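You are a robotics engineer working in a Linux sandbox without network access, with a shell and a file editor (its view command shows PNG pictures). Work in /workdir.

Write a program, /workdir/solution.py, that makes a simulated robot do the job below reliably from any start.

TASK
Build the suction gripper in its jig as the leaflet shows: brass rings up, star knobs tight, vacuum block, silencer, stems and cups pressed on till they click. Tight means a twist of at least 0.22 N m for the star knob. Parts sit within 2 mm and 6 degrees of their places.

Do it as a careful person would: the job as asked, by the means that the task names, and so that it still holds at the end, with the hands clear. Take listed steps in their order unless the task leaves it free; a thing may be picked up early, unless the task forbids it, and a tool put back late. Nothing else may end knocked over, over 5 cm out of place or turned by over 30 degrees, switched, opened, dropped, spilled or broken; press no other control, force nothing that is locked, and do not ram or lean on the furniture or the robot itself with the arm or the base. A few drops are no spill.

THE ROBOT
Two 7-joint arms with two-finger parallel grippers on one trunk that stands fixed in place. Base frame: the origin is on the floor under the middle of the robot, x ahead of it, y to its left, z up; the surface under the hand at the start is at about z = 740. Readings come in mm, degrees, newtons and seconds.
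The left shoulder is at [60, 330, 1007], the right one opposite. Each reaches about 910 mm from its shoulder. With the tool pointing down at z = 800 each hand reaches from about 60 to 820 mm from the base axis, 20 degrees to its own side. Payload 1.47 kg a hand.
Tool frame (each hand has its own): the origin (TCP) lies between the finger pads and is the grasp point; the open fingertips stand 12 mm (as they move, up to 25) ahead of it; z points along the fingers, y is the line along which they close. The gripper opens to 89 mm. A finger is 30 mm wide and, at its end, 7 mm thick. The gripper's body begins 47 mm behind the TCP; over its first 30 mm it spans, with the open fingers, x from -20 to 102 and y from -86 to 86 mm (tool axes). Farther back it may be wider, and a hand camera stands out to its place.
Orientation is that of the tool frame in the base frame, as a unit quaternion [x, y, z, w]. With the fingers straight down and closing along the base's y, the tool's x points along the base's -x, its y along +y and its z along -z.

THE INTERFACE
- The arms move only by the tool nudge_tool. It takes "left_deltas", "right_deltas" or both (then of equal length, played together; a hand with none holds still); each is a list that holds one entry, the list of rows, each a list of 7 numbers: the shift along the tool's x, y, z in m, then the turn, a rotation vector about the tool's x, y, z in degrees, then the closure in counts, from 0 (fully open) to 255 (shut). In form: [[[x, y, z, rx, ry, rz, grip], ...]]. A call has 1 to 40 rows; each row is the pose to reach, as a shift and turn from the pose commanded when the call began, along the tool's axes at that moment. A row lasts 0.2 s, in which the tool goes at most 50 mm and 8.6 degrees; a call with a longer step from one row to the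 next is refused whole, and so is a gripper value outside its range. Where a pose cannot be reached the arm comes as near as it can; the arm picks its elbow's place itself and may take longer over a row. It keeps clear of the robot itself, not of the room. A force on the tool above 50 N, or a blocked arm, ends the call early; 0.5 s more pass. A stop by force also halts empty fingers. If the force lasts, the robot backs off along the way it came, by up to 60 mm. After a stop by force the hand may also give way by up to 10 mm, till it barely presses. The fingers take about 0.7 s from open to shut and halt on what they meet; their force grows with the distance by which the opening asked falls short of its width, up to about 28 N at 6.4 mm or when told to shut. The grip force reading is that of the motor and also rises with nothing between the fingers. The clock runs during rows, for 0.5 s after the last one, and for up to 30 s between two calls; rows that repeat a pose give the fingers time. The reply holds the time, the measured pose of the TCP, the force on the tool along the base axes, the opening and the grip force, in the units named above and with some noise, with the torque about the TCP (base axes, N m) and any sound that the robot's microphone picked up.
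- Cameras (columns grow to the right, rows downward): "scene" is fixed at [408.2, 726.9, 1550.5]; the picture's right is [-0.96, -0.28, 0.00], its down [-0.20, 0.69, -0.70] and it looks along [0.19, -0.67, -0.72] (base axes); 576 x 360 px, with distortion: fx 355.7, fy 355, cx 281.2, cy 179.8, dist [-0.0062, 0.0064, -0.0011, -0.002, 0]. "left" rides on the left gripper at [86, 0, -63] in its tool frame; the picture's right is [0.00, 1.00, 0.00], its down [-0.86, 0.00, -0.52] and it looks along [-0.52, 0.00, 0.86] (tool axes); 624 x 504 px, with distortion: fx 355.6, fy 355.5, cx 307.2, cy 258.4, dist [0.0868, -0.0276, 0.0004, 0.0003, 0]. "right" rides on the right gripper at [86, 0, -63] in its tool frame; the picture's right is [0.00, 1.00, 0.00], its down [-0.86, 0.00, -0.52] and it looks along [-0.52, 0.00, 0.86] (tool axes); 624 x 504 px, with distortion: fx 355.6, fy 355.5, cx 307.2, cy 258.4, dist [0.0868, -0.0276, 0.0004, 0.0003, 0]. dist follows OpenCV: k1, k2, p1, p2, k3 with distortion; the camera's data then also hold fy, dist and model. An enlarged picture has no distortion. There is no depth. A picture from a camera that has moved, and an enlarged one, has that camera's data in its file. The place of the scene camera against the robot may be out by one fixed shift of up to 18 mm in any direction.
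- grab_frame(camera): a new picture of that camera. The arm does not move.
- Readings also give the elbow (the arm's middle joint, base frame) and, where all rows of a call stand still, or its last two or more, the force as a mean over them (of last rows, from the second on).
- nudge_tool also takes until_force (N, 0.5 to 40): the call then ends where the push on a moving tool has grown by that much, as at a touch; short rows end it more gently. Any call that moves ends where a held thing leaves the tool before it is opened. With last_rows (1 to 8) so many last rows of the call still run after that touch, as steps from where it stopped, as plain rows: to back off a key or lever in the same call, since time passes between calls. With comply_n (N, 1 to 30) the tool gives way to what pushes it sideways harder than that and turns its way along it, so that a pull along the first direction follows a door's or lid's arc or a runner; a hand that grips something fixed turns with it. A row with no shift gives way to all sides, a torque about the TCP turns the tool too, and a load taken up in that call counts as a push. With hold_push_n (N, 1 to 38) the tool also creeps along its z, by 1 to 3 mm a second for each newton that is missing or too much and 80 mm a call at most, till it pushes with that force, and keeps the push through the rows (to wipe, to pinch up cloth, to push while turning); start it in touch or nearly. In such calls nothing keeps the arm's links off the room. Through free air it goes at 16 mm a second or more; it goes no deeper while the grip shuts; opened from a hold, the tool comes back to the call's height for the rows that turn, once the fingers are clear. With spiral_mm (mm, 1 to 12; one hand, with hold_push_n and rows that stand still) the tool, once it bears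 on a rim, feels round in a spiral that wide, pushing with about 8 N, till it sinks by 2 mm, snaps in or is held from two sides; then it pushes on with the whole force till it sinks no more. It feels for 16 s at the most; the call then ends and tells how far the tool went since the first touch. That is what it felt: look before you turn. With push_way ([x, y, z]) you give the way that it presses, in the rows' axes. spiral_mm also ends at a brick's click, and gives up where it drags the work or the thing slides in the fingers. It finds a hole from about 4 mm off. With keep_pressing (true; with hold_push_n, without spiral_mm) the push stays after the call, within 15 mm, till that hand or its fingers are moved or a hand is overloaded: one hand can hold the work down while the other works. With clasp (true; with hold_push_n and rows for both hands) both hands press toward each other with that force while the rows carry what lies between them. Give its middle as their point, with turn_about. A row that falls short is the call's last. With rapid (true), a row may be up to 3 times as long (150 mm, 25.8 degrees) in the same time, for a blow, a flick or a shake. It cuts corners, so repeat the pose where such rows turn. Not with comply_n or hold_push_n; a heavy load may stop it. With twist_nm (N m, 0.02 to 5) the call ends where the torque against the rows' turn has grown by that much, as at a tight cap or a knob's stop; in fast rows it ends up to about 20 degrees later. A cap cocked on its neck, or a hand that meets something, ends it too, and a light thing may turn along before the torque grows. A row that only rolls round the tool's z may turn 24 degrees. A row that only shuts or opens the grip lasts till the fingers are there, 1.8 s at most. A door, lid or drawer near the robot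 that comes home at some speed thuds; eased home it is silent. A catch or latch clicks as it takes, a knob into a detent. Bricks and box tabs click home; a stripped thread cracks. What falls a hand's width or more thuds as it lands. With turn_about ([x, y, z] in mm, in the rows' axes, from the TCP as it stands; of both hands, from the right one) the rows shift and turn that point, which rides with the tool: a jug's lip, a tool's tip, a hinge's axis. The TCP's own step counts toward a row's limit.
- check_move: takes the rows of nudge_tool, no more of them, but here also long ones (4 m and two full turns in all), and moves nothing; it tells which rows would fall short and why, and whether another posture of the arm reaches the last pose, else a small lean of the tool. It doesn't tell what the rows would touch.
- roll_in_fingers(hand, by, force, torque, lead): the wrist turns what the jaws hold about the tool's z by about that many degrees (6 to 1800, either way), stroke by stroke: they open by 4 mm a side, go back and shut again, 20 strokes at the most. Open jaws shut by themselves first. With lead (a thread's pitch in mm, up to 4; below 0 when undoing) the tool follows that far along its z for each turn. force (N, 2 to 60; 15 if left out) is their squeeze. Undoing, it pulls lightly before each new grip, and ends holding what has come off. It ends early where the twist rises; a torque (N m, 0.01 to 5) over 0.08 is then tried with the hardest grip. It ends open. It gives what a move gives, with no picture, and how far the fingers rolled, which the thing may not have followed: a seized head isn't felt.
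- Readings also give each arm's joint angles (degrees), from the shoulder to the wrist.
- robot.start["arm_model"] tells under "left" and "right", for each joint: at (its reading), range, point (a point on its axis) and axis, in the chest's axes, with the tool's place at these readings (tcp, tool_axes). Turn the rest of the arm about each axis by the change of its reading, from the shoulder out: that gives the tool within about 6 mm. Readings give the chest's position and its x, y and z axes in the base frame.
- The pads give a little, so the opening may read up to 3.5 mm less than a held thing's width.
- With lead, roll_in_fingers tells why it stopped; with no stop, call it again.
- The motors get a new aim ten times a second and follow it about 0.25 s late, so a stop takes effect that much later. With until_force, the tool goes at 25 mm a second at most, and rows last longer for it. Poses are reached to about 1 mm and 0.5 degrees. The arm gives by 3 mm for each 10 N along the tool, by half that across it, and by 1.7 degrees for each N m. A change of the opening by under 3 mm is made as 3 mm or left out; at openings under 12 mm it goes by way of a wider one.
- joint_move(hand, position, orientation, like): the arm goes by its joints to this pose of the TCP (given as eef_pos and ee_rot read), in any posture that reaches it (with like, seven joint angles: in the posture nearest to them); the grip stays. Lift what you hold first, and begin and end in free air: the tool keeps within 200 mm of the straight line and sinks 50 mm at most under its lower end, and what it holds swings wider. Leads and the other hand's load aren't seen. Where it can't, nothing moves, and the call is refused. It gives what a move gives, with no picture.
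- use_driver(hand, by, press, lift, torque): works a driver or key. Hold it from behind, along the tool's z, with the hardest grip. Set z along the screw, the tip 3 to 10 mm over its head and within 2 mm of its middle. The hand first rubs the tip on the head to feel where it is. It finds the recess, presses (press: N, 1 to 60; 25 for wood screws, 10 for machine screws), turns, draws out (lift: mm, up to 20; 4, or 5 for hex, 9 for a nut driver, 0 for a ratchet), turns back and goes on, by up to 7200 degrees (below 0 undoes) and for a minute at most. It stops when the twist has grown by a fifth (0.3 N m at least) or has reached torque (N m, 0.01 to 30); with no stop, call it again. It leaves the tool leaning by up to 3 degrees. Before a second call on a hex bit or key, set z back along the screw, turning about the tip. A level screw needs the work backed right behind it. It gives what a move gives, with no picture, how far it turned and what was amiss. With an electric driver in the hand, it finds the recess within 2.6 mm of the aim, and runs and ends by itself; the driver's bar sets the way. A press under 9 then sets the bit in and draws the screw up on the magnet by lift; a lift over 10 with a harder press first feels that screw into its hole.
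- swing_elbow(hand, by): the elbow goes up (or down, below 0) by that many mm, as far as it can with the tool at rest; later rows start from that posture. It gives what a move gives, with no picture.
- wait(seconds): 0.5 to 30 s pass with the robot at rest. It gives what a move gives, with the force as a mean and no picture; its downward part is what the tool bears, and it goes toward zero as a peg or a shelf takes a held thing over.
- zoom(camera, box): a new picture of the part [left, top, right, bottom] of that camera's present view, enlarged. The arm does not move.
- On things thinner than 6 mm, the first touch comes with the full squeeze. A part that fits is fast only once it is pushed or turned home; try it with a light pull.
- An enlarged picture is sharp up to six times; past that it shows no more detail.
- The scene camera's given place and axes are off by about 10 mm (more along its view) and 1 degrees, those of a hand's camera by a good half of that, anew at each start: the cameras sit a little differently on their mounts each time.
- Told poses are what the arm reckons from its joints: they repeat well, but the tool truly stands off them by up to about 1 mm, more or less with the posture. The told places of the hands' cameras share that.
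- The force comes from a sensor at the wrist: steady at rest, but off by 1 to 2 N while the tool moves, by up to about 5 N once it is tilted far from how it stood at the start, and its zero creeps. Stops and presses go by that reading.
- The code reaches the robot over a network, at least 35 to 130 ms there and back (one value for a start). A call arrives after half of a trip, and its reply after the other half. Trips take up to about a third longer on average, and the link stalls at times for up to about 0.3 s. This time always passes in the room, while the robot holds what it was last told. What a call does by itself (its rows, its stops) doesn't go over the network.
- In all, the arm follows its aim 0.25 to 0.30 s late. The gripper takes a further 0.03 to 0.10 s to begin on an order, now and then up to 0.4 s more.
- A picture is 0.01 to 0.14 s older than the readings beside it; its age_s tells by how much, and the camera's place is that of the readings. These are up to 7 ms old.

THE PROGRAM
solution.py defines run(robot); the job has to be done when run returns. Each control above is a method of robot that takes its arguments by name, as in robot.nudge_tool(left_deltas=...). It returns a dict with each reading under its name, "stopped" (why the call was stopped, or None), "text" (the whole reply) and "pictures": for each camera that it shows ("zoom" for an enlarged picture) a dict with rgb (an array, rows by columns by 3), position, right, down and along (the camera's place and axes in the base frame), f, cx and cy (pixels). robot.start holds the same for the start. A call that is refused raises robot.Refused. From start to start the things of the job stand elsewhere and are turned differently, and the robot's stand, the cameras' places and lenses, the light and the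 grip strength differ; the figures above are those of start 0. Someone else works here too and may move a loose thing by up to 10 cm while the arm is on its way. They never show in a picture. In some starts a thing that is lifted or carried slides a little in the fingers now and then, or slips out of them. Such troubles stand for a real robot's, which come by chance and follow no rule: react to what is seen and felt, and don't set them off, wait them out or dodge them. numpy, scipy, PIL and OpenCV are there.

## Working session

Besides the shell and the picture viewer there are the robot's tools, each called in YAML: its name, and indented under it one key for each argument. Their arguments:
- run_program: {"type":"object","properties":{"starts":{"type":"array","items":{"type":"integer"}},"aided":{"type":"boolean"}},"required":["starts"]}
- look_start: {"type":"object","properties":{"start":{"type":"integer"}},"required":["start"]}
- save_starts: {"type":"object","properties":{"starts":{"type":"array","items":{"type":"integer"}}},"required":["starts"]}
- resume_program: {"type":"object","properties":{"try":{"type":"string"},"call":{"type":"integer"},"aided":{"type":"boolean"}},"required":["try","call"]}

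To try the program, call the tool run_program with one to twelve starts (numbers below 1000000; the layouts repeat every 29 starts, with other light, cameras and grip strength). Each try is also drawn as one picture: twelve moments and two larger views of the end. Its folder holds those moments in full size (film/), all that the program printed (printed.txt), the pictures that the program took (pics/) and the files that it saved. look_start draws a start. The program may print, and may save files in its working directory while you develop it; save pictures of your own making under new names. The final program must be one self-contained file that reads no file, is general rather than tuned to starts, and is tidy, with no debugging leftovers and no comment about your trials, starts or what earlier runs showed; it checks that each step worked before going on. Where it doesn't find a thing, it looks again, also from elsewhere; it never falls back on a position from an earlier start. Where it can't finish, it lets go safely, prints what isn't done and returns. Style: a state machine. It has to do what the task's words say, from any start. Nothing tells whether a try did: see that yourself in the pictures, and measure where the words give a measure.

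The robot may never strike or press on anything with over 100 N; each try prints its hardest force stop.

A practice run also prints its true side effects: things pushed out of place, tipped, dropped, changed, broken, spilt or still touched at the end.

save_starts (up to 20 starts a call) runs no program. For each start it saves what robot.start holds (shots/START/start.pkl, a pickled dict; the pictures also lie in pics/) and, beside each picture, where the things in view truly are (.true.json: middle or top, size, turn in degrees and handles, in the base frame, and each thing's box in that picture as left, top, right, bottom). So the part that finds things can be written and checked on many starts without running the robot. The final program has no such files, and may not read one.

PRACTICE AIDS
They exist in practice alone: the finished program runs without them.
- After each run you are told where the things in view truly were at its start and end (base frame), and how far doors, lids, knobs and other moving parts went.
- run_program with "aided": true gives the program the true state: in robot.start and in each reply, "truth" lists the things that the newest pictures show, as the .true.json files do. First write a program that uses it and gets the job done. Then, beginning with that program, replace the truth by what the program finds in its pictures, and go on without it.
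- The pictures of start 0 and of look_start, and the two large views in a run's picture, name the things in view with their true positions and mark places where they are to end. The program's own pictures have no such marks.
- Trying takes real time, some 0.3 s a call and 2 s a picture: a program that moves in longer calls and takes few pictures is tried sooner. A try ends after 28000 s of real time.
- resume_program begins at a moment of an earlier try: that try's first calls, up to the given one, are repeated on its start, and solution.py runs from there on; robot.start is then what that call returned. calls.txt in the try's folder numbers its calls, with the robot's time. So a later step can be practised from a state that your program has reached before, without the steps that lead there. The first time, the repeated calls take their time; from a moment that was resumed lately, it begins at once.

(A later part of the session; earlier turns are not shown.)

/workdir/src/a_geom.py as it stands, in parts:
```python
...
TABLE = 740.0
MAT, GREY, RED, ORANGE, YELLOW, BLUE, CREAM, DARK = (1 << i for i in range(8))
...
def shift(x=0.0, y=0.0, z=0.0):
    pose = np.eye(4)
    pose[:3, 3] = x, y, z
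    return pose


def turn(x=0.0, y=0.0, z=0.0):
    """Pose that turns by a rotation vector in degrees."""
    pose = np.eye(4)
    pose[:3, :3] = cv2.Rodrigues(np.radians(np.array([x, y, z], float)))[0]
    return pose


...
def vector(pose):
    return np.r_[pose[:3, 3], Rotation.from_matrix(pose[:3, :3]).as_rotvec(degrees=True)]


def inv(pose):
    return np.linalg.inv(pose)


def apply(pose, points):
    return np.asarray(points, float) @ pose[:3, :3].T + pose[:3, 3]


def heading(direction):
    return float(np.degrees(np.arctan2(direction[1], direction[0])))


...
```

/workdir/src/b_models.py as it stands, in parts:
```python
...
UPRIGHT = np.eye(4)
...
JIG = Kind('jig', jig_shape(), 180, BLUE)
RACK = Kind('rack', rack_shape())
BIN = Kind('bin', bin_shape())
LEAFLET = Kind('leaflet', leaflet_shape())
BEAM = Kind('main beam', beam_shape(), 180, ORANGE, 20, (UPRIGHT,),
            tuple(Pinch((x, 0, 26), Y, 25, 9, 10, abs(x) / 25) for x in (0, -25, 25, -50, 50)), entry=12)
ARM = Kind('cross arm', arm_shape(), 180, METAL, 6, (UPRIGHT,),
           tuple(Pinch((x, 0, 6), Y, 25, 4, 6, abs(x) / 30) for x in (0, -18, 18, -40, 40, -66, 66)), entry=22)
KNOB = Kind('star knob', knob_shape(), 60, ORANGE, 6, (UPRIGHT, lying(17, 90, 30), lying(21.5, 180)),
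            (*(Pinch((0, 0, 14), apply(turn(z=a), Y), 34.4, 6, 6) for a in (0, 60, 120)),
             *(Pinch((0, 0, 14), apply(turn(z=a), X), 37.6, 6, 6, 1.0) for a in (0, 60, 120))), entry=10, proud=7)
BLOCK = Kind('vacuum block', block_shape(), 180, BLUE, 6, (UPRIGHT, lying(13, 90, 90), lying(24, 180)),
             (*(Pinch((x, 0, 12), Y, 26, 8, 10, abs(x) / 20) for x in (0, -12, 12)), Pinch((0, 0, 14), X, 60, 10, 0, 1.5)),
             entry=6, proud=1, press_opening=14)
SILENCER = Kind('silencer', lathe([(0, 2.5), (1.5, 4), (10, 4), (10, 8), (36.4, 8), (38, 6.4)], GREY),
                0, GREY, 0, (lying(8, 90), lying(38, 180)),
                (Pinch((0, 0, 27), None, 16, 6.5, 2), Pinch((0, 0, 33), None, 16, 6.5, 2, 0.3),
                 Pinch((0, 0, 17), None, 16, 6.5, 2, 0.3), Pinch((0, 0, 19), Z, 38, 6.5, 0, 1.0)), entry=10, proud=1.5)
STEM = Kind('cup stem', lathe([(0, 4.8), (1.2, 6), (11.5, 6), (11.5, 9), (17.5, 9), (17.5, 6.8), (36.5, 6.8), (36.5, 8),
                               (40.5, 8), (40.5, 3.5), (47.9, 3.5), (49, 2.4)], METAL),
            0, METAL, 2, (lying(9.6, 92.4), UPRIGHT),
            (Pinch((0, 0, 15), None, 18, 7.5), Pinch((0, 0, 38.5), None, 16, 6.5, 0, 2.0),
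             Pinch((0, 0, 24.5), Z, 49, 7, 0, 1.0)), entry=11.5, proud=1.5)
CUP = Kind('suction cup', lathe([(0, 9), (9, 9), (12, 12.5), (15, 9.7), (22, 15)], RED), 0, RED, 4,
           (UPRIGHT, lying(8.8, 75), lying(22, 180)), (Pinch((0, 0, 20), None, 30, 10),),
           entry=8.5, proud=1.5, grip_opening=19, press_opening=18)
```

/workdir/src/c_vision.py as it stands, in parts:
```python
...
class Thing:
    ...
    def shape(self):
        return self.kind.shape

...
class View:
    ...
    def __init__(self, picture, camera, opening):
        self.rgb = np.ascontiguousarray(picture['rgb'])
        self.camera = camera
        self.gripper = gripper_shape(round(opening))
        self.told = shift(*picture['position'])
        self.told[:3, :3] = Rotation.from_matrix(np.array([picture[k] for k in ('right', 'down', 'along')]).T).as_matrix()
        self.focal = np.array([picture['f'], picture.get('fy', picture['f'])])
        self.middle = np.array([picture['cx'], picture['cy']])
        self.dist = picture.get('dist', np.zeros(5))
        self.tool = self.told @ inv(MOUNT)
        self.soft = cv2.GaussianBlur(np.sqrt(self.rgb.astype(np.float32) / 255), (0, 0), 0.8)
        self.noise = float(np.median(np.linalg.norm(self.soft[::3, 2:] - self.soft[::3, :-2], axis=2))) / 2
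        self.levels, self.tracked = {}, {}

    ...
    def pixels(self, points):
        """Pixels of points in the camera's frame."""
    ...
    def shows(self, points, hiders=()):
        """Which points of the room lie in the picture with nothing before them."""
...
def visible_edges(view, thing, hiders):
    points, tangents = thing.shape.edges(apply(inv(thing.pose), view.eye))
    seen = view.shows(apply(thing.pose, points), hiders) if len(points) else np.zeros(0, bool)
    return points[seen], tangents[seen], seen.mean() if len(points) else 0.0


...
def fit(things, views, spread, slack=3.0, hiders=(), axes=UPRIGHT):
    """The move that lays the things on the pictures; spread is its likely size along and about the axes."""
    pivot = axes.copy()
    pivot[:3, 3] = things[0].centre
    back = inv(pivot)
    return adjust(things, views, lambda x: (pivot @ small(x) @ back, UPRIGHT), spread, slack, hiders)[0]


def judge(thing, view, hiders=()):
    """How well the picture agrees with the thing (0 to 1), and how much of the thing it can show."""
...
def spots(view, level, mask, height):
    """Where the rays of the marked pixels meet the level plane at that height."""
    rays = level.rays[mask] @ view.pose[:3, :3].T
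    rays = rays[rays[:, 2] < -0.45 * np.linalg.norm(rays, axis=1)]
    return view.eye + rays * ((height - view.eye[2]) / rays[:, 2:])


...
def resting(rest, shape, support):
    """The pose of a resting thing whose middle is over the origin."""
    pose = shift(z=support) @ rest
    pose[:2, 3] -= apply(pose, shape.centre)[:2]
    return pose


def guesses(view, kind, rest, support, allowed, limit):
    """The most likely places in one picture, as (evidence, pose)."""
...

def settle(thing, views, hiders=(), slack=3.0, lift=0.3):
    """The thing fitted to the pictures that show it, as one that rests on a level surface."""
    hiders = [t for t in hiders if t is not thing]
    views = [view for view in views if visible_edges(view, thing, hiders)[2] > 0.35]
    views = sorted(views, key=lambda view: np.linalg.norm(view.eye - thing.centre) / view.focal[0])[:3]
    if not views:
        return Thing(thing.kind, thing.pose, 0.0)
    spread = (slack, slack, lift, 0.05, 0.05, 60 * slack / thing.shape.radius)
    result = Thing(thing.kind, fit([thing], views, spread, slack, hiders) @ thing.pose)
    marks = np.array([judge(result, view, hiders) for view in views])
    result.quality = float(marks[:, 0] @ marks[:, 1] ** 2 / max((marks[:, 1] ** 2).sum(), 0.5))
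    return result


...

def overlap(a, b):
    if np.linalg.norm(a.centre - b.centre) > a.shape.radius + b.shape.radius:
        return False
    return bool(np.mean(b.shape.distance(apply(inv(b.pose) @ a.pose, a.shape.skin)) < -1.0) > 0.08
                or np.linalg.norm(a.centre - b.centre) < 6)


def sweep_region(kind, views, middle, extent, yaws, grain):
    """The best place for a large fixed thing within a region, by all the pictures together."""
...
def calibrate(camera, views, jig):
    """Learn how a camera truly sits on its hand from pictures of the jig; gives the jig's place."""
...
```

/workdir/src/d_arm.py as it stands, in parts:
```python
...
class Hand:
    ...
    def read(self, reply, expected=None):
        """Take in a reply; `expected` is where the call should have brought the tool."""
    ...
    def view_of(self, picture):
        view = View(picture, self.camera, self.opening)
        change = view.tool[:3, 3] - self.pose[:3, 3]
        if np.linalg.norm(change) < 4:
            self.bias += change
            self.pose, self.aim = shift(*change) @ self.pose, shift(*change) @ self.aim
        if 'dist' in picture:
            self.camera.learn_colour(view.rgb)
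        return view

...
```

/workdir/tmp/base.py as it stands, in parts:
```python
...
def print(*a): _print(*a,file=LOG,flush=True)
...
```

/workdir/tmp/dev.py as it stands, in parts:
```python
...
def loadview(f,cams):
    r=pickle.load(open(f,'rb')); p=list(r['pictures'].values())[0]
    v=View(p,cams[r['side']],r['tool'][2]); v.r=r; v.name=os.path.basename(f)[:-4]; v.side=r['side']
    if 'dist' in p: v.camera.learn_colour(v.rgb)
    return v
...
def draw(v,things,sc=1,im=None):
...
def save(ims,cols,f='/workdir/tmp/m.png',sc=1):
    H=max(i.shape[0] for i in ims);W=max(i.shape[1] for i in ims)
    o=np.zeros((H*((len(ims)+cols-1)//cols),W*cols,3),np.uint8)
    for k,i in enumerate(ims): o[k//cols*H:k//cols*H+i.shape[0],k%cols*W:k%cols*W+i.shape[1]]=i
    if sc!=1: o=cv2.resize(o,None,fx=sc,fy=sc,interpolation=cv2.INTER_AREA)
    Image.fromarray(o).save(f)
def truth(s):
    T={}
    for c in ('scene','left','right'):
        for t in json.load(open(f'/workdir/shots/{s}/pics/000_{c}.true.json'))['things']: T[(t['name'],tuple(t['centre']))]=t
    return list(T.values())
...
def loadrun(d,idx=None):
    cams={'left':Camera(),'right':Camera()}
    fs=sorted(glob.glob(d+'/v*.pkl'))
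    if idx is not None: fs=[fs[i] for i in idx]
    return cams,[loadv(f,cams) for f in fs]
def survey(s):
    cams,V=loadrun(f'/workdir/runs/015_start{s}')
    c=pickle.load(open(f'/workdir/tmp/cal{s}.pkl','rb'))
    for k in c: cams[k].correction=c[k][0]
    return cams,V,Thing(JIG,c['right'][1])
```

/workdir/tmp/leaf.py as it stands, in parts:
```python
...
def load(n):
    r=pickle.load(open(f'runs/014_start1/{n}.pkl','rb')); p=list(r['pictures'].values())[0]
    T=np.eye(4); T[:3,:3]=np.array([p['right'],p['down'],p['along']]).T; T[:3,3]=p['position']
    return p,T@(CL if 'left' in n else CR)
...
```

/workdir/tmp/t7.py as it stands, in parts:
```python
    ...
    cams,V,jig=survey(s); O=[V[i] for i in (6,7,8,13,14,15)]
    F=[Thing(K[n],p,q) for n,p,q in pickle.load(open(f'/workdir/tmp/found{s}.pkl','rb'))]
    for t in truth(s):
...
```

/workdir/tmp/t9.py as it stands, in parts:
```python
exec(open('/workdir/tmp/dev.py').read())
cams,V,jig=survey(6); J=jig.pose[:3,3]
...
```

```bash
cd /workdir; python3 - <<'EOF'
s=open('src/c_vision.py').read()
s=s.replace("""        self.dist = picture.get('dist', np.zeros(5))
""","""        self.wide = 'dist' in picture
        self.dist = picture['dist'] if self.wide else np.zeros(5)
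""")
a=s.index('def settle'); b=s.index('def overlap')
s=s[:a]+'''def appraise(thing, views, hiders):
    marks = np.array([judge(thing, view, hiders) for view in views]).reshape(-1, 2)
    return float(marks[:, 0] @ marks[:, 1] ** 2 / max((marks[:, 1] ** 2).sum(), 0.5))


def settle(thing, views, hiders=(), slack=3.0, lift=0.3, lean=0.05):
    """The thing fitted to the best pictures of it; by default as one that rests on a level surface."""
    hiders = [t for t in hiders if t is not thing]
    views = [view for view in views if visible_edges(view, thing, hiders)[2] > 0.35]
    views = sorted(views, key=lambda view: np.linalg.norm(view.eye - thing.centre) / view.focal[0])[:3]
    if not views:
        return Thing(thing.kind, thing.pose, 0.0)
    spread = (slack, slack, lift, lean, lean, 60 * slack / thing.shape.radius)
    result = Thing(thing.kind, fit([thing], views, spread, slack, hiders) @ thing.pose)
    result.quality = appraise(result, views, hiders)
    return result


def end_for_end(thing):
    middle = shift(*thing.centre)
    return Thing(thing.kind, middle @ turn(z=180) @ inv(middle) @ thing.pose)


def settle_either_way(thing, views, hiders):
    options = [settle(thing, views, hiders)]
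    if abs(thing.pose[2, 2]) < 0.9:
        options.append(settle(end_for_end(options[0]), views, hiders))
    return max(options, key=lambda t: t.quality)


def search(kind, rest, views, known, allowed, support=TABLE, tries=4):
    """Things of a kind that lie a certain way in the pictures, apart from the known ones."""
    def free(view, points):
        keep = allowed(points)
        keep[keep] = view.shows(points[keep], known)
        return keep

    scouts = [view for view in views if view.wide == (kind.shape.radius > 40)] or views
    ranked = [guess for view in scouts for guess in guesses(view, kind, rest, support, free, tries)]
    found = []
    for _, pose in sorted(ranked, key=lambda guess: -guess[0]):
        thing = Thing(kind, pose)
        if len(found) < tries and all(np.linalg.norm(thing.centre - t.centre) > 0.5 * kind.shape.radius for t in found):
            found.append(settle_either_way(thing, views, known))
    return found


'''+s[b:]
open('src/c_vision.py','w').write(s)
s=open('src/d_arm.py').read()
s=s.replace("if 'dist' in picture:","if view.wide:")
open('src/d_arm.py','w').write(s)
EOF
cat > src/e_bench.py <<'EOF'


# ------------------------------------------------------------------ the bench

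LIKELY = 0.42
PARTS = {BEAM: 1, ARM: 2, KNOB: 2, BLOCK: 1, SILENCER: 1, STEM: 4, CUP: 4}
LOOKALIKES = ((BEAM,), (KNOB,), (BLOCK,), (CUP,), (ARM,), (SILENCER, STEM))


class Bench:
    """What is known about the things on the bench."""

    def __init__(self, jig):
        self.jig = jig
        self.fixtures, self.built, self.loose, self.mistaken = [], [], [], []
        self.mat = np.array([jig.pose[:2, 3] - 150, jig.pose[:2, 3] + 150])

    def things(self, *without):
        return [t for t in (self.jig, *self.fixtures, *self.built, *self.loose) if t not in without]

    def missing(self, kind):
        return PARTS[kind] - sum(t.kind is kind for t in self.built + self.loose)

    def holds(self, points):
        """Which points lie over the part of the bench where things can be."""
        return ((points[:, :2] > self.mat[0] - (20, 140)) & (points[:, :2] < self.mat[1] + (170, 140))).all(1)

    def map_out(self, views):
        """Find the mat, and the things that stand around the jig."""
        cells = []
        for view in views:
            level = view.level(400, 4.0)
            green = cv2.erode((level.colours & MAT > 0).astype(np.uint8), np.ones((7, 7))) > 0
            cells.append(np.rint(spots(view, level, green, TABLE)[:, :2] / 10))
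        cells = np.unique(np.vstack(cells), axis=0)
        if len(cells) > 1000:
            self.mat = 10 * np.percentile(cells, (1.5, 98.5), axis=0) + [[-18], [18]]
        for kind, middle, extent, turns, grain in ((RACK, (50, -270), (60, 60), 6, 2.0), (BIN, (320, -450), (70, 70), 8, 3.0),
                                                   (LEAFLET, (220, 0), (130, 260), 18, 4.0)):
            yaws = heading(self.jig.pose[:, 0]) + np.arange(-turns, turns + 1, 2)
            thing = sweep_region(kind, views, apply(self.jig.pose, (*middle, 0)), extent, yaws, grain)
            thing.pose = fit([thing], views, (5, 5, 0.01, 0.01, 0.01, 2), 1.5 * grain, self.things()) @ thing.pose
            self.fixtures.append(thing)

    def confirm(self, views, parts):
        """Fit these loose parts anew where the pictures show them well, and forget those that are gone."""
        for part in list(parts):
            others = self.things(part)
            if max(visible_edges(view, part, others)[2] for view in views) > 0.6:
                seen = settle_either_way(part, views, others)
                if seen.quality > LIKELY:
                    part.pose, part.quality = seen.pose, seen.quality
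                else:
                    self.loose.remove(part)

    def find(self, views, rest=0, support=TABLE, allowed=None):
        """Search the pictures for the missing parts, lying in their first, second or third way."""
        for kinds in LOOKALIKES:
            if not any(self.missing(kind) for kind in kinds):
                continue
            found = [thing for kind in kinds if rest < len(kind.rests)
                     for thing in search(kind, kind.rests[rest], views, self.things(), allowed or self.holds, support,
                                         2 * self.missing(kind) + 2)]
            for thing in sorted(found, key=lambda t: -t.quality):
                if thing.quality > LIKELY and self.missing(thing.kind) and not any(overlap(thing, t) for t in self.things()):
                    self.loose.append(thing)
EOF
cat >> tmp/dev.py <<'EOF'
def survey2(s,run='016'):
    cams,V=loadrun(f'/workdir/runs/{run}_start{s}',range(28)); f=f'/workdir/tmp/cal{run}_{s}.pkl'
    if not os.path.exists(f):
        anyw=lambda P:(P[:,0]>200)&(P[:,0]<1000)&(abs(P[:,1])<700)
        jig=max((t for v in V[:2] for t in search(JIG,UPRIGHT,[v],[],anyw,tries=2)),key=lambda t:t.quality); out={}
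        for side,vs in (('right',V[2:7]),('left',V[15:20])):
            j=calibrate(cams[side],vs,jig); out[side]=(cams[side].correction,j.pose)
        pickle.dump(out,open(f,'wb'))
    c=pickle.load(open(f,'rb'))
    for k in c: cams[k].correction=c[k][0]
    return cams,V,Thing(JIG,c['right'][1])
EOF
cat > tmp/t6.py <<'EOF'
exec(open('/workdir/tmp/dev.py').read())
_search=search
def search(kind,*a,**k):
    t0=time.time(); f=_search(kind,*a,**k); f.sort(key=lambda t:-t.quality)
    tr=np.array([t['centre'] for t in T if t['name']==kind.name]).reshape(-1,3); n=PARTS[kind]
    print('  ',kind.name,len(tr),'%.1fs'%(time.time()-t0),' '.join('%.2f/%.0f'%(t.quality,np.linalg.norm(tr-t.centre,axis=1).min() if len(tr) else -1)+(' |' if i==n-1 else '') for i,t in enumerate(f[:n+2])),flush=True)
    return f
for s in map(int,sys.argv[1:]):
    cams,V,jig=survey2(s); J=jig.pose[:3,3]; T=truth(s)
    B=Bench(jig); t0=time.time(); B.map_out([v for v in V[2:] if v.wide])
    print(s,'mat',(B.mat-J[:2]).ravel().round(),[((vector(t.pose)-np.r_[J,0,0,0])[[0,1,5]].round(1).tolist(),round(t.quality,2)) for t in B.fixtures],apply(B.fixtures[2].pose,[96,0,0])[:2].round(),round(time.time()-t0))
    B.find(V[6:15]+V[19:])
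    pickle.dump([(t.kind.name,t.pose,t.quality) for t in B.things()],open(f'/workdir/tmp/found{s}.pkl','wb'))
EOF
python3 tmp/t6.py 2 6 9 10 > tmp/o1 2>&1 & python3 tmp/t6.py 11 12 19 > tmp/o2 2>&1; wait; cat tmp/o1 tmp/o2
```

```text
Traceback (most recent call last):
  File "/workdir/tmp/t6.py", line 9, in <module>
    cams,V,jig=survey2(s); J=jig.pose[:3,3]; T=truth(s)
               ~~~~~~~^^^
  File "<string>", line 62, in survey2
  File "<string>", line 62, in <genexpr>
  File "/workdir/tmp/t6.py", line 5, in search
    tr=np.array([t['centre'] for t in T if t['name']==kind.name]).reshape(-1,3); n=PARTS[kind]
                                      ^
NameError: name 'T' is not defined
Traceback (most recent call last):
  File "/workdir/tmp/t6.py", line 9, in <module>
    cams,V,jig=survey2(s); J=jig.pose[:3,3]; T=truth(s)
               ~~~~~~~^^^
  File "<string>", line 62, in survey2
  File "<string>", line 62, in <genexpr>
  File "/workdir/tmp/t6.py", line 5, in search
    tr=np.array([t['centre'] for t in T if t['name']==kind.name]).reshape(-1,3); n=PARTS[kind]
                                      ^
NameError: name 'T' is not defined
```

```bash
cd /workdir; sed -i 's/^    t0=time.time(); f=_search(kind,\*a,\*\*k); f.sort(key=lambda t:-t.quality)/&\n    if kind is JIG: return f/' tmp/t6.py
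python3 tmp/t6.py 2 6 9 10 > tmp/o1 2>&1 & python3 tmp/t6.py 11 12 19 > tmp/o2 2>&1; wait; cat tmp/o1 tmp/o2
```

```text
2 mat [-237. -498.  179.  498.] [([49.4, -269.8, -0.1], 4.59), ([319.1, -448.4, 2.4], 1.23), ([213.9, -111.5, 7.7], 2.54)] [ 779. -149.] 9
   main beam 1 5.5s 0.66/1 | 0.36/560 0.27/451
   star knob 2 1.3s 0.85/2 0.83/2 | 0.00/713 0.00/509
   vacuum block 1 2.8s 0.77/1 | 0.02/199 0.01/211
   suction cup 4 1.0s 0.77/1 0.75/1 0.55/1 0.50/2 | 0.42/7 0.30/6
   cross arm 2 9.8s 0.75/3 0.66/2 | 0.22/248 0.19/426
   silencer 1 6.4s 0.75/1 | 0.46/232 0.39/68
   cup stem 4 15.1s 0.63/2 0.59/1 0.57/1 0.34/294 | 0.34/28 0.32/7
6 mat [-228. -498.  178.  498.] [([49.4, -270.3, 0.0], 4.17), ([320.8, -451.9, 0.6], 1.45), ([147.4, -89.0, 0.2], 3.46)] [ 813. -138.] 14
   main beam 1 8.0s 0.81/1 | 0.53/435 0.45/547
   star knob 2 1.4s 0.84/1 0.69/2 | 0.23/7
   vacuum block 1 2.9s 0.81/1 | 0.07/444 0.02/362
   suction cup 4 1.4s 0.70/1 0.56/2 0.55/2 0.55/1 | 0.34/5 0.32/7
   cross arm 2 12.4s 0.83/2 0.77/1 | 0.15/64 0.12/225
   silencer 1 8.2s 0.66/1 | 0.38/346 0.31/120
   cup stem 4 15.9s 0.62/2 0.47/16 0.47/1 0.40/1 | 0.40/1 0.33/17
9 mat [-228. -498.  178.  498.] [([49.7, -269.8, -0.0], 4.77), ([320.4, -449.6, 1.3], 1.34), ([210.7, -24.6, 1.6], 2.81)] [827. -22.] 11
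   main beam 1 7.5s 0.72/1 | 0.31/522 0.31/458
   star knob 2 1.8s 0.88/1 0.85/1 | 0.13/13 0.11/15
   vacuum block 1 2.7s 0.96/1 | 0.02/216 0.02/333
   suction cup 4 1.6s 0.92/1 0.59/1 0.58/1 0.57/2 | 0.34/5 0.30/9
   cross arm 2 12.3s 0.86/2 0.79/1 | 0.24/62 0.09/233
   silencer 1 5.9s 0.82/1 | 0.50/216 0.45/298
   cup stem 4 16.6s 0.71/1 0.69/1 0.61/2 0.46/25 | 0.45/153 0.44/2
10 mat [-238. -499.  178.  497.] [([49.8, -269.7, -0.0], 5.0), ([318.1, -446.5, 4.0], 1.27), ([234.4, 5.7, -3.9], 2.59)] [850. -50.] 10
   main beam 1 5.6s 0.78/1 | 0.29/497 0.20/434
   star knob 2 1.3s 0.96/1 0.88/1 | 0.23/15
   vacuum block 1 2.9s 0.85/2 | 0.08/186 0.00/226
   suction cup 4 1.1s 0.76/1 0.61/2 0.57/2 0.55/1 | 0.45/6 0.17/9
   cross arm 2 11.3s 0.88/1 0.82/1 | 0.26/98 0.19/141
   silencer 1 6.9s 0.70/1 | 0.40/295 0.39/397
   cup stem 4 13.8s 0.55/1 0.55/2 0.53/1 0.43/4 | 0.32/159 0.25/153
11 mat [-229. -490.  177.  496.] [([50.7, -269.7, 0.1], 4.78), ([322.4, -449.7, 1.4], 1.28), ([190.8, 59.8, 5.8], 2.86)] [808.  21.] 12
   main beam 1 6.6s 0.78/3 | 0.40/260 0.28/352
   star knob 2 2.1s 0.75/2 0.62/1 | 0.38/8 0.14/16
   vacuum block 1 2.1s 0.80/2 | 0.01/82 0.01/241
   suction cup 4 1.1s 0.67/2 0.61/2 0.60/2 0.57/3 | 0.36/9 0.16/14
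   cross arm 2 9.6s 0.85/2 0.71/2 | 0.34/58 0.26/65
   silencer 1 6.5s 0.76/2 | 0.45/232 0.40/336
   cup stem 4 16.7s 0.66/2 0.65/2 0.57/2 0.48/2 | 0.36/18 0.29/235
12 mat [-238. -498.  178.  498.] [([50.2, -270.1, 0.0], 4.89), ([319.1, -446.4, 1.9], 1.02), ([168.5, -96.2, -11.1], 2.89)] [882. -14.] 11
   main beam 1 6.8s 0.86/1 | 0.47/539 0.23/484
   star knob 2 1.1s 0.91/1 0.79/0 | 0.20/10 0.00/444
   vacuum block 1 2.0s 0.82/1 | 0.10/150 0.00/140
   suction cup 4 1.0s 0.76/1 0.65/0 0.59/1 0.48/1 | 0.37/8 0.30/6
   cross arm 2 8.0s 0.91/1 0.83/1 | 0.31/56 0.21/225
   silencer 1 7.4s 0.62/1 | 0.51/132 0.45/256
   cup stem 4 13.5s 0.58/1 0.54/1 0.51/2 0.40/2 | 0.33/125 0.31/132
19 mat [-238. -497.  178.  499.] [([51.0, -269.5, 0.2], 4.55), ([319.4, -444.8, 4.3], 1.33), ([202.6, 90.7, 5.4], 2.53)] [868.  49.] 12
   main beam 1 5.9s 0.73/1 | 0.34/398 0.31/332
   star knob 2 1.5s 0.65/1 0.61/1 | 0.20/11 0.14/12
   vacuum block 1 2.8s 0.70/2 | 0.03/325 0.00/493
   suction cup 4 1.2s 0.66/1 0.64/0 0.62/1 0.60/1 | 0.29/9 0.23/8
   cross arm 2 13.4s 0.83/1 0.82/2 | 0.36/61 0.18/453
   silencer 1 10.2s 0.65/1 | 0.48/196 0.47/297
   cup stem 4 19.1s 0.60/1 0.56/1 0.53/15 0.51/2 | 0.38/3 0.37/16
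```

```bash
cd /workdir; cat > tmp/t7.py <<'EOF'
exec(open('/workdir/tmp/dev.py').read())
ims=[]
for s in (2,6,9,10,12,19):
    cams,V,jig=survey2(s); O=[v for v in V if not v.wide]
    for t in truth(s):
        if t['name'] in('cup stem',):
            c=np.array(t['centre'])
            v=sorted([v for v in O if v.shows(c[None])[0]],key=lambda v:np.linalg.norm(v.eye-c))[0]
            u=v.pixels(apply(inv(v.pose),c)).astype(int)
            im=cv2.copyMakeBorder(v.rgb,60,60,60,60,0)
            ims.append(cv2.resize(im[u[1]:u[1]+120,u[0]:u[0]+120],None,fx=2,fy=2,interpolation=cv2.INTER_CUBIC))
save(ims,6)
EOF
python3 tmp/t7.py
```

```text
(no output)
```

View /workdir/tmp/m.png

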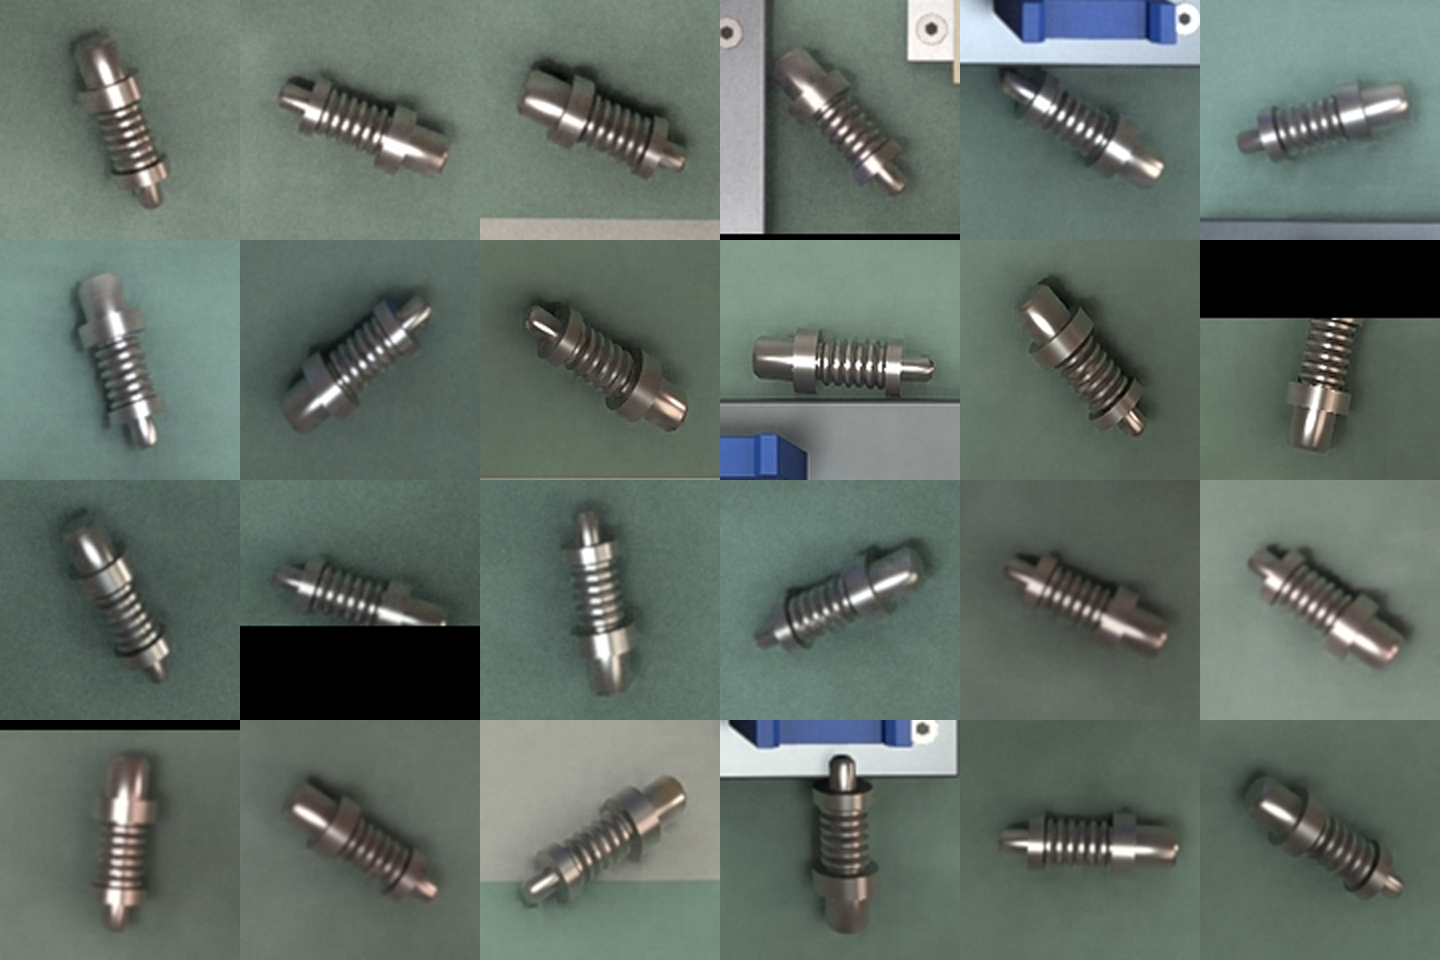

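```bash
cd /workdir; ls runs/0*/*stem*.pkl; cat > tmp/t10.py <<'EOF'
exec(open('/workdir/tmp/dev.py').read())
cams,V,jig=survey(1)
ims=[]
for f in sorted(glob.glob('/workdir/runs/009_start1/stem_*.pkl')):
    v=loadview(f,cams); c=apply(v.pose,[0,0,1])-v.eye; P=v.eye+c*(749-v.eye[2])/c[2]
    t=max((settle(Thing(STEM,shift(P[0]+dx,P[1]+dy)@turn(z=y)@resting(STEM.rests[0],STEM.shape,TABLE)),[v],[],4) for tr in truth(1) if tr['name']=='cup stem' and np.linalg.norm(np.array(tr['centre'])-P)<40 for dx,dy in [np.array(tr['centre'][:2])-P[:2]] for y in range(0,360,15)),key=lambda t:t.quality)
    eye=apply(inv(t.pose),v.eye); a=np.arctan2(eye[1],eye[0]); u=np.arange(-3,52,0.05); w=np.arange(-1.5,1.5,0.01)
    pts=np.stack([6.3*np.cos(a+w)[:,None]+0*u,6.3*np.sin(a+w)[:,None]+0*u,u+0*w[:,None]],-1)
    im=cv2.remap(v.rgb,v.pixels(apply(inv(v.pose)@t.pose,pts)).astype(np.float32),None,cv2.INTER_LINEAR)
    prof=np.sqrt(im[110:190].astype(float).mean((0,2))); g=np.abs(np.gradient(cv2.GaussianBlur(prof[None],(0,0),4)[0]))
    pk=[round(u[i],1) for i in range(1,len(u)-1) if g[i]>g[i-1] and g[i]>=g[i+1] and g[i]>0.03 and 16<u[i]<38]
    sm=cv2.GaussianBlur(prof[None],(0,0),4)[0]
    print(f,t.quality,'edges',np.array(pk),'dark',np.array([u[i] for i in range(1,len(u)-1) if sm[i]<sm[i-1] and sm[i]<=sm[i+1] and 16<u[i]<38]))
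    ims.append(draw(v,[t]))
save(ims,3,sc=0.8)
EOF
python3 tmp/t10.py
```

```text
runs/006_start1/stem_side.pkl
runs/006_start1/stem_side_full.pkl
runs/006_start1/stem_top.pkl
runs/006_start1/stem_top_full.pkl
runs/009_start1/stem_0.pkl
runs/009_start1/stem_1.pkl
runs/009_start1/stem_2.pkl
runs/009_start1/stemb_0.pkl
runs/009_start1/stemb_1.pkl
runs/010_start1/stem_held.pkl
runs/010_start1/stem_inz.pkl
runs/010_start1/stem_over.pkl
runs/010_start1/stem_overz.pkl
runs/010_start1/stem_pre.pkl
runs/011_start1/stem_held.pkl
runs/011_start1/stem_inz.pkl
runs/011_start1/stem_over.pkl
runs/011_start1/stem_overz.pkl
runs/012_start1/stem_heldz-169.pkl
runs/012_start1/stem_heldz94.pkl
runs/013_start1/stem_home0.pkl
runs/013_start1/stem_inz0.pkl
runs/013_start1/stem_over0.pkl
runs/013_start1/stem_overz0.pkl
runs/013_start1/stem_stand0.pklTraceback (most recent call last):
  File "/workdir/tmp/t10.py", line 5, in <module>
    v=loadview(f,cams); c=apply(v.pose,[0,0,1])-v.eye; P=v.eye+c*(749-v.eye[2])/c[2]
  File "<string>", line 8, in loadview
KeyError: 'side'
```

View /workdir/tmp/m.png

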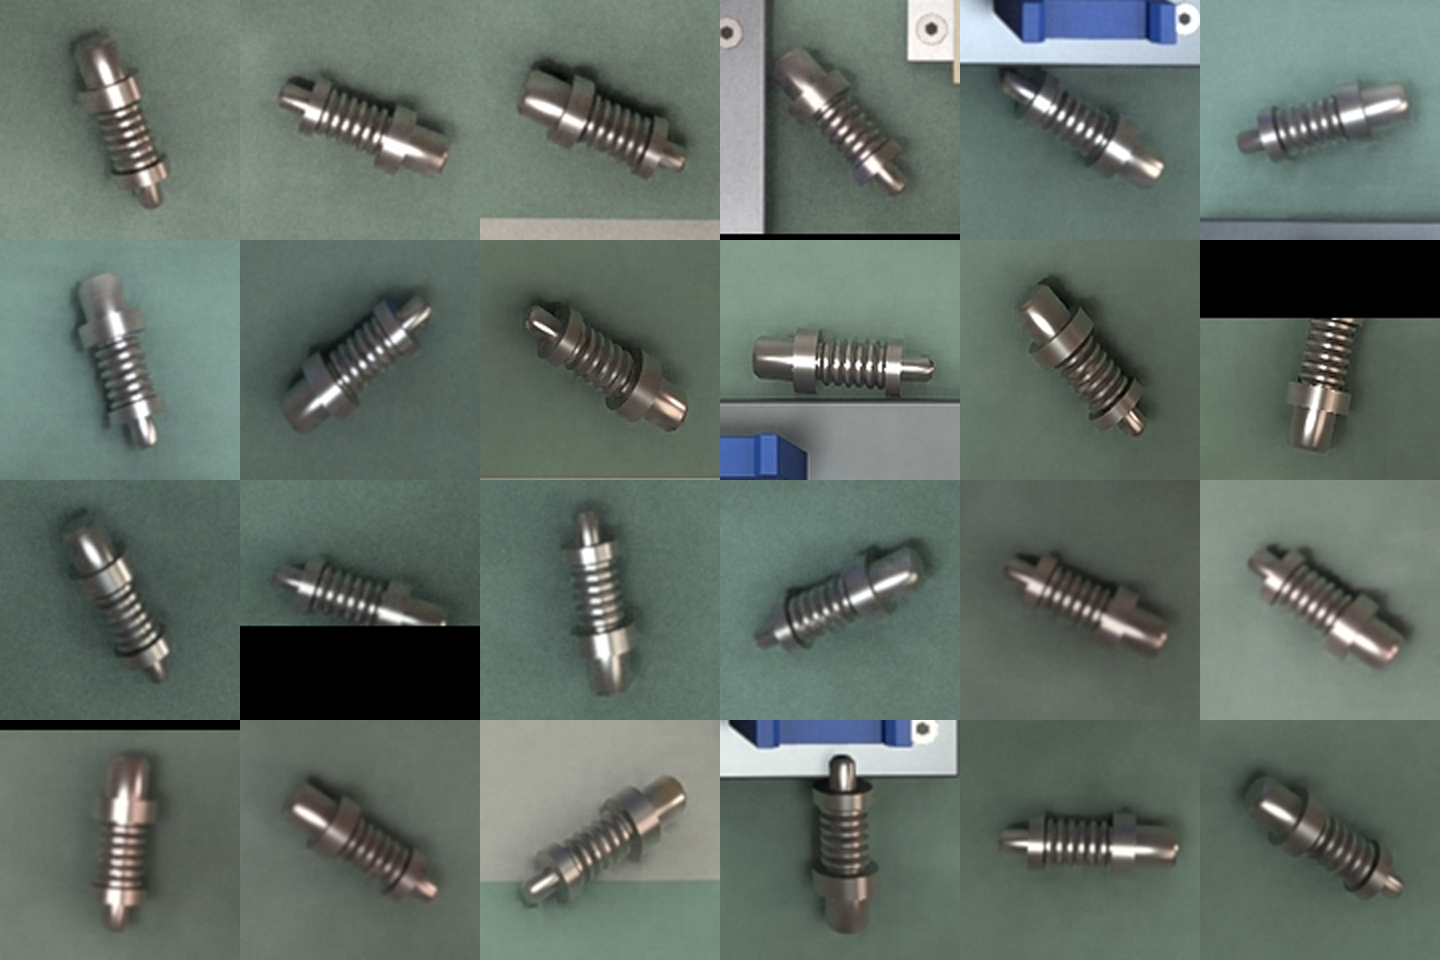

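```bash
cd /workdir; sed -i "s/    v=View(p,cams\[r\['side'\]\],r\['tool'\]\[2\]); v.r=r; v.name=os.path.basename(f)\[:-4\]; v.side=r\['side'\]/    r.setdefault('side','right'); v=View(p,cams[r['side']],r['tool'][2]); v.r=r; v.name=os.path.basename(f)[:-4]; v.side=r['side']/" tmp/dev.py; sed -i 's/stem_\*.pkl/stem*.pkl/' tmp/t10.py; python3 tmp/t10.py
```

```text
Traceback (most recent call last):
  File "/workdir/tmp/t10.py", line 6, in <module>
    t=max((settle(Thing(STEM,shift(P[0]+dx,P[1]+dy)@turn(z=y)@resting(STEM.rests[0],STEM.shape,TABLE)),[v],[],4) for tr in truth(1) if tr['name']=='cup stem' and np.linalg.norm(np.array(tr['centre'])-P)<40 for dx,dy in [np.array(tr['centre'][:2])-P[:2]] for y in range(0,360,15)),key=lambda t:t.quality)
ValueError: max() iterable argument is empty
```

```bash
cd /workdir; python3 - <<'EOF'
s=open('tmp/t10.py').read()
a=s.index('    t=max('); b=s.index('    eye=')
s=s[:a]+"    t=max((settle(Thing(STEM,shift(P[0],P[1])@turn(z=y)@resting(STEM.rests[0],STEM.shape,TABLE)),[v],[],6) for y in range(0,360,10)),key=lambda t:t.quality); t=settle(t,[v],[],1.5,lift=3)\n"+s[b:]
open('tmp/t10.py','w').write(s)
EOF
python3 tmp/t10.py
```

```text
/workdir/runs/009_start1/stem_0.pkl 0.0 edges [] dark []
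/workdir/runs/009_start1/stem_1.pkl 0.0 edges [] dark []
/workdir/runs/009_start1/stem_2.pkl 0.0 edges [] dark []
/workdir/runs/009_start1/stemb_0.pkl 0.0 edges [] dark []
/workdir/runs/009_start1/stemb_1.pkl 0.0 edges [] dark []
```

```bash
cd /workdir; python3 - <<'EOF'
import pickle,numpy as np
r=pickle.load(open('/workdir/runs/009_start1/stem_0.pkl','rb')); p=list(r['pictures'].values())[0]
print({k:(v if k!='rgb' else v.shape) for k,v in p.items()}); print(r['tool']); print([t for t in (r['truth'] if isinstance(r['truth'],list) else r['truth']['things']) if 'stem' in t['name']])
EOF
```

```text
{'position': array([ 438.4, -270.6,  948.1]), 'right': array([ 0.9958, -0.0914, -0.0034]), 'down': array([-0.0839, -0.9281,  0.3629]), 'along': array([-0.0362, -0.3611, -0.9319]), 'f': 1594.5, 'cx': 317.4, 'cy': 807.3, 'age_s': 0.022, 'rgb': (503, 624, 3)}
(array([ 431.6, -343.8,  871.6]), array([[ 0.09118718,  0.99576186,  0.0119677 ],
       [ 0.981596  , -0.09190188,  0.16740172],
       [ 0.1677921 , -0.00351744, -0.98581613]]), 88.9, array([ 44.7, -16.3, -51.3, 145.3,  -4. ,  45.3, -87.3]))
[{'name': 'cup stem', 'centre': [579.0, -356.0, 749.0], 'size': [18.0, 18.0, 49.0], 'yaw': -91.0, 'tilt': 92, 'foot_top_z': [737.0, 760.0]}, {'name': 'cup stem', 'centre': [278.0, 2.0, 749.0], 'size': [18.0, 18.0, 49.0], 'yaw': -171.0, 'tilt': 92, 'foot_top_z': [737.0, 760.0]}, {'name': 'cup stem', 'centre': [660.0, -146.0, 749.0], 'size': [18.0, 18.0, 49.0], 'yaw': -177.0, 'tilt': 92, 'foot_top_z': [737.0, 760.0]}, {'name': 'cup stem', 'centre': [437.0, -277.0, 749.0], 'size': [18.0, 18.0, 49.0], 'yaw': 173.0, 'tilt': 92, 'foot_top_z': [737.0, 760.0]}]
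```

```bash
cd /workdir; sed -i 's/c=apply(v.pose,\[0,0,1\])-v.eye/c=apply(v.pose,[*((np.array([312,252])-v.middle)\/v.focal),1])-v.eye/' tmp/t10.py; python3 tmp/t10.py
```

```text
/workdir/runs/009_start1/stem_0.pkl 0.6759070583752224 edges [17.4 18.5 19.4 20.5 21.5 22.4 23.5 24.5 25.4 26.5 27.5 28.4 29.6 30.5 31.4 32.6 33.5 34.4 35.6 36.5] dark [16.05 17.9  19.   21.2  24.2  27.2  30.2  33.15 36.1 ]
/workdir/runs/009_start1/stem_1.pkl 0.7859606146812439 edges [17.6 18.5 19.5 20.6 21.4 22.9 23.6 24.4 25.4 26.5 27.4 28.4 29.5 30.4 31.5 32.6 33.4 34.4 35.6 36.6] dark [16.95 18.95 21.1  24.05 27.05 30.05 33.1  36.1 ]
/workdir/runs/009_start1/stem_2.pkl 0.6517274271358143 edges [19.3 19.8 20.7 22.6 23.7 25.6 26.7 27.6 28.6 29.7 30.7 32.7 33.7 35.8 37.8] dark [19.6  21.3  24.3  27.2  30.2  33.15 36.3 ]
/workdir/runs/009_start1/stemb_0.pkl 0.7327768289380603 edges [17.6 18.5 19.4 20.6 21.5 22.4 23.6 24.4 25.4 26.6 27.4 28.4 29.6 30.4 31.4 32.6 33.4 34.4 35.6 36.6] dark [19.   21.15 24.15 27.15 30.15 33.1  36.1 ]
/workdir/runs/009_start1/stemb_1.pkl 0.6444986896999811 edges [17.3 18.3 19.5 20.6 21.2 22.7 23.6 24.2 25.6 26.6 27.2 28.6 29.6 30.2 31.5 32.6 33.2 34.5 35.6 36.2 37. ] dark [18.95 20.95 23.9  26.9  29.9  31.15 32.9  34.15 36.05]
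```

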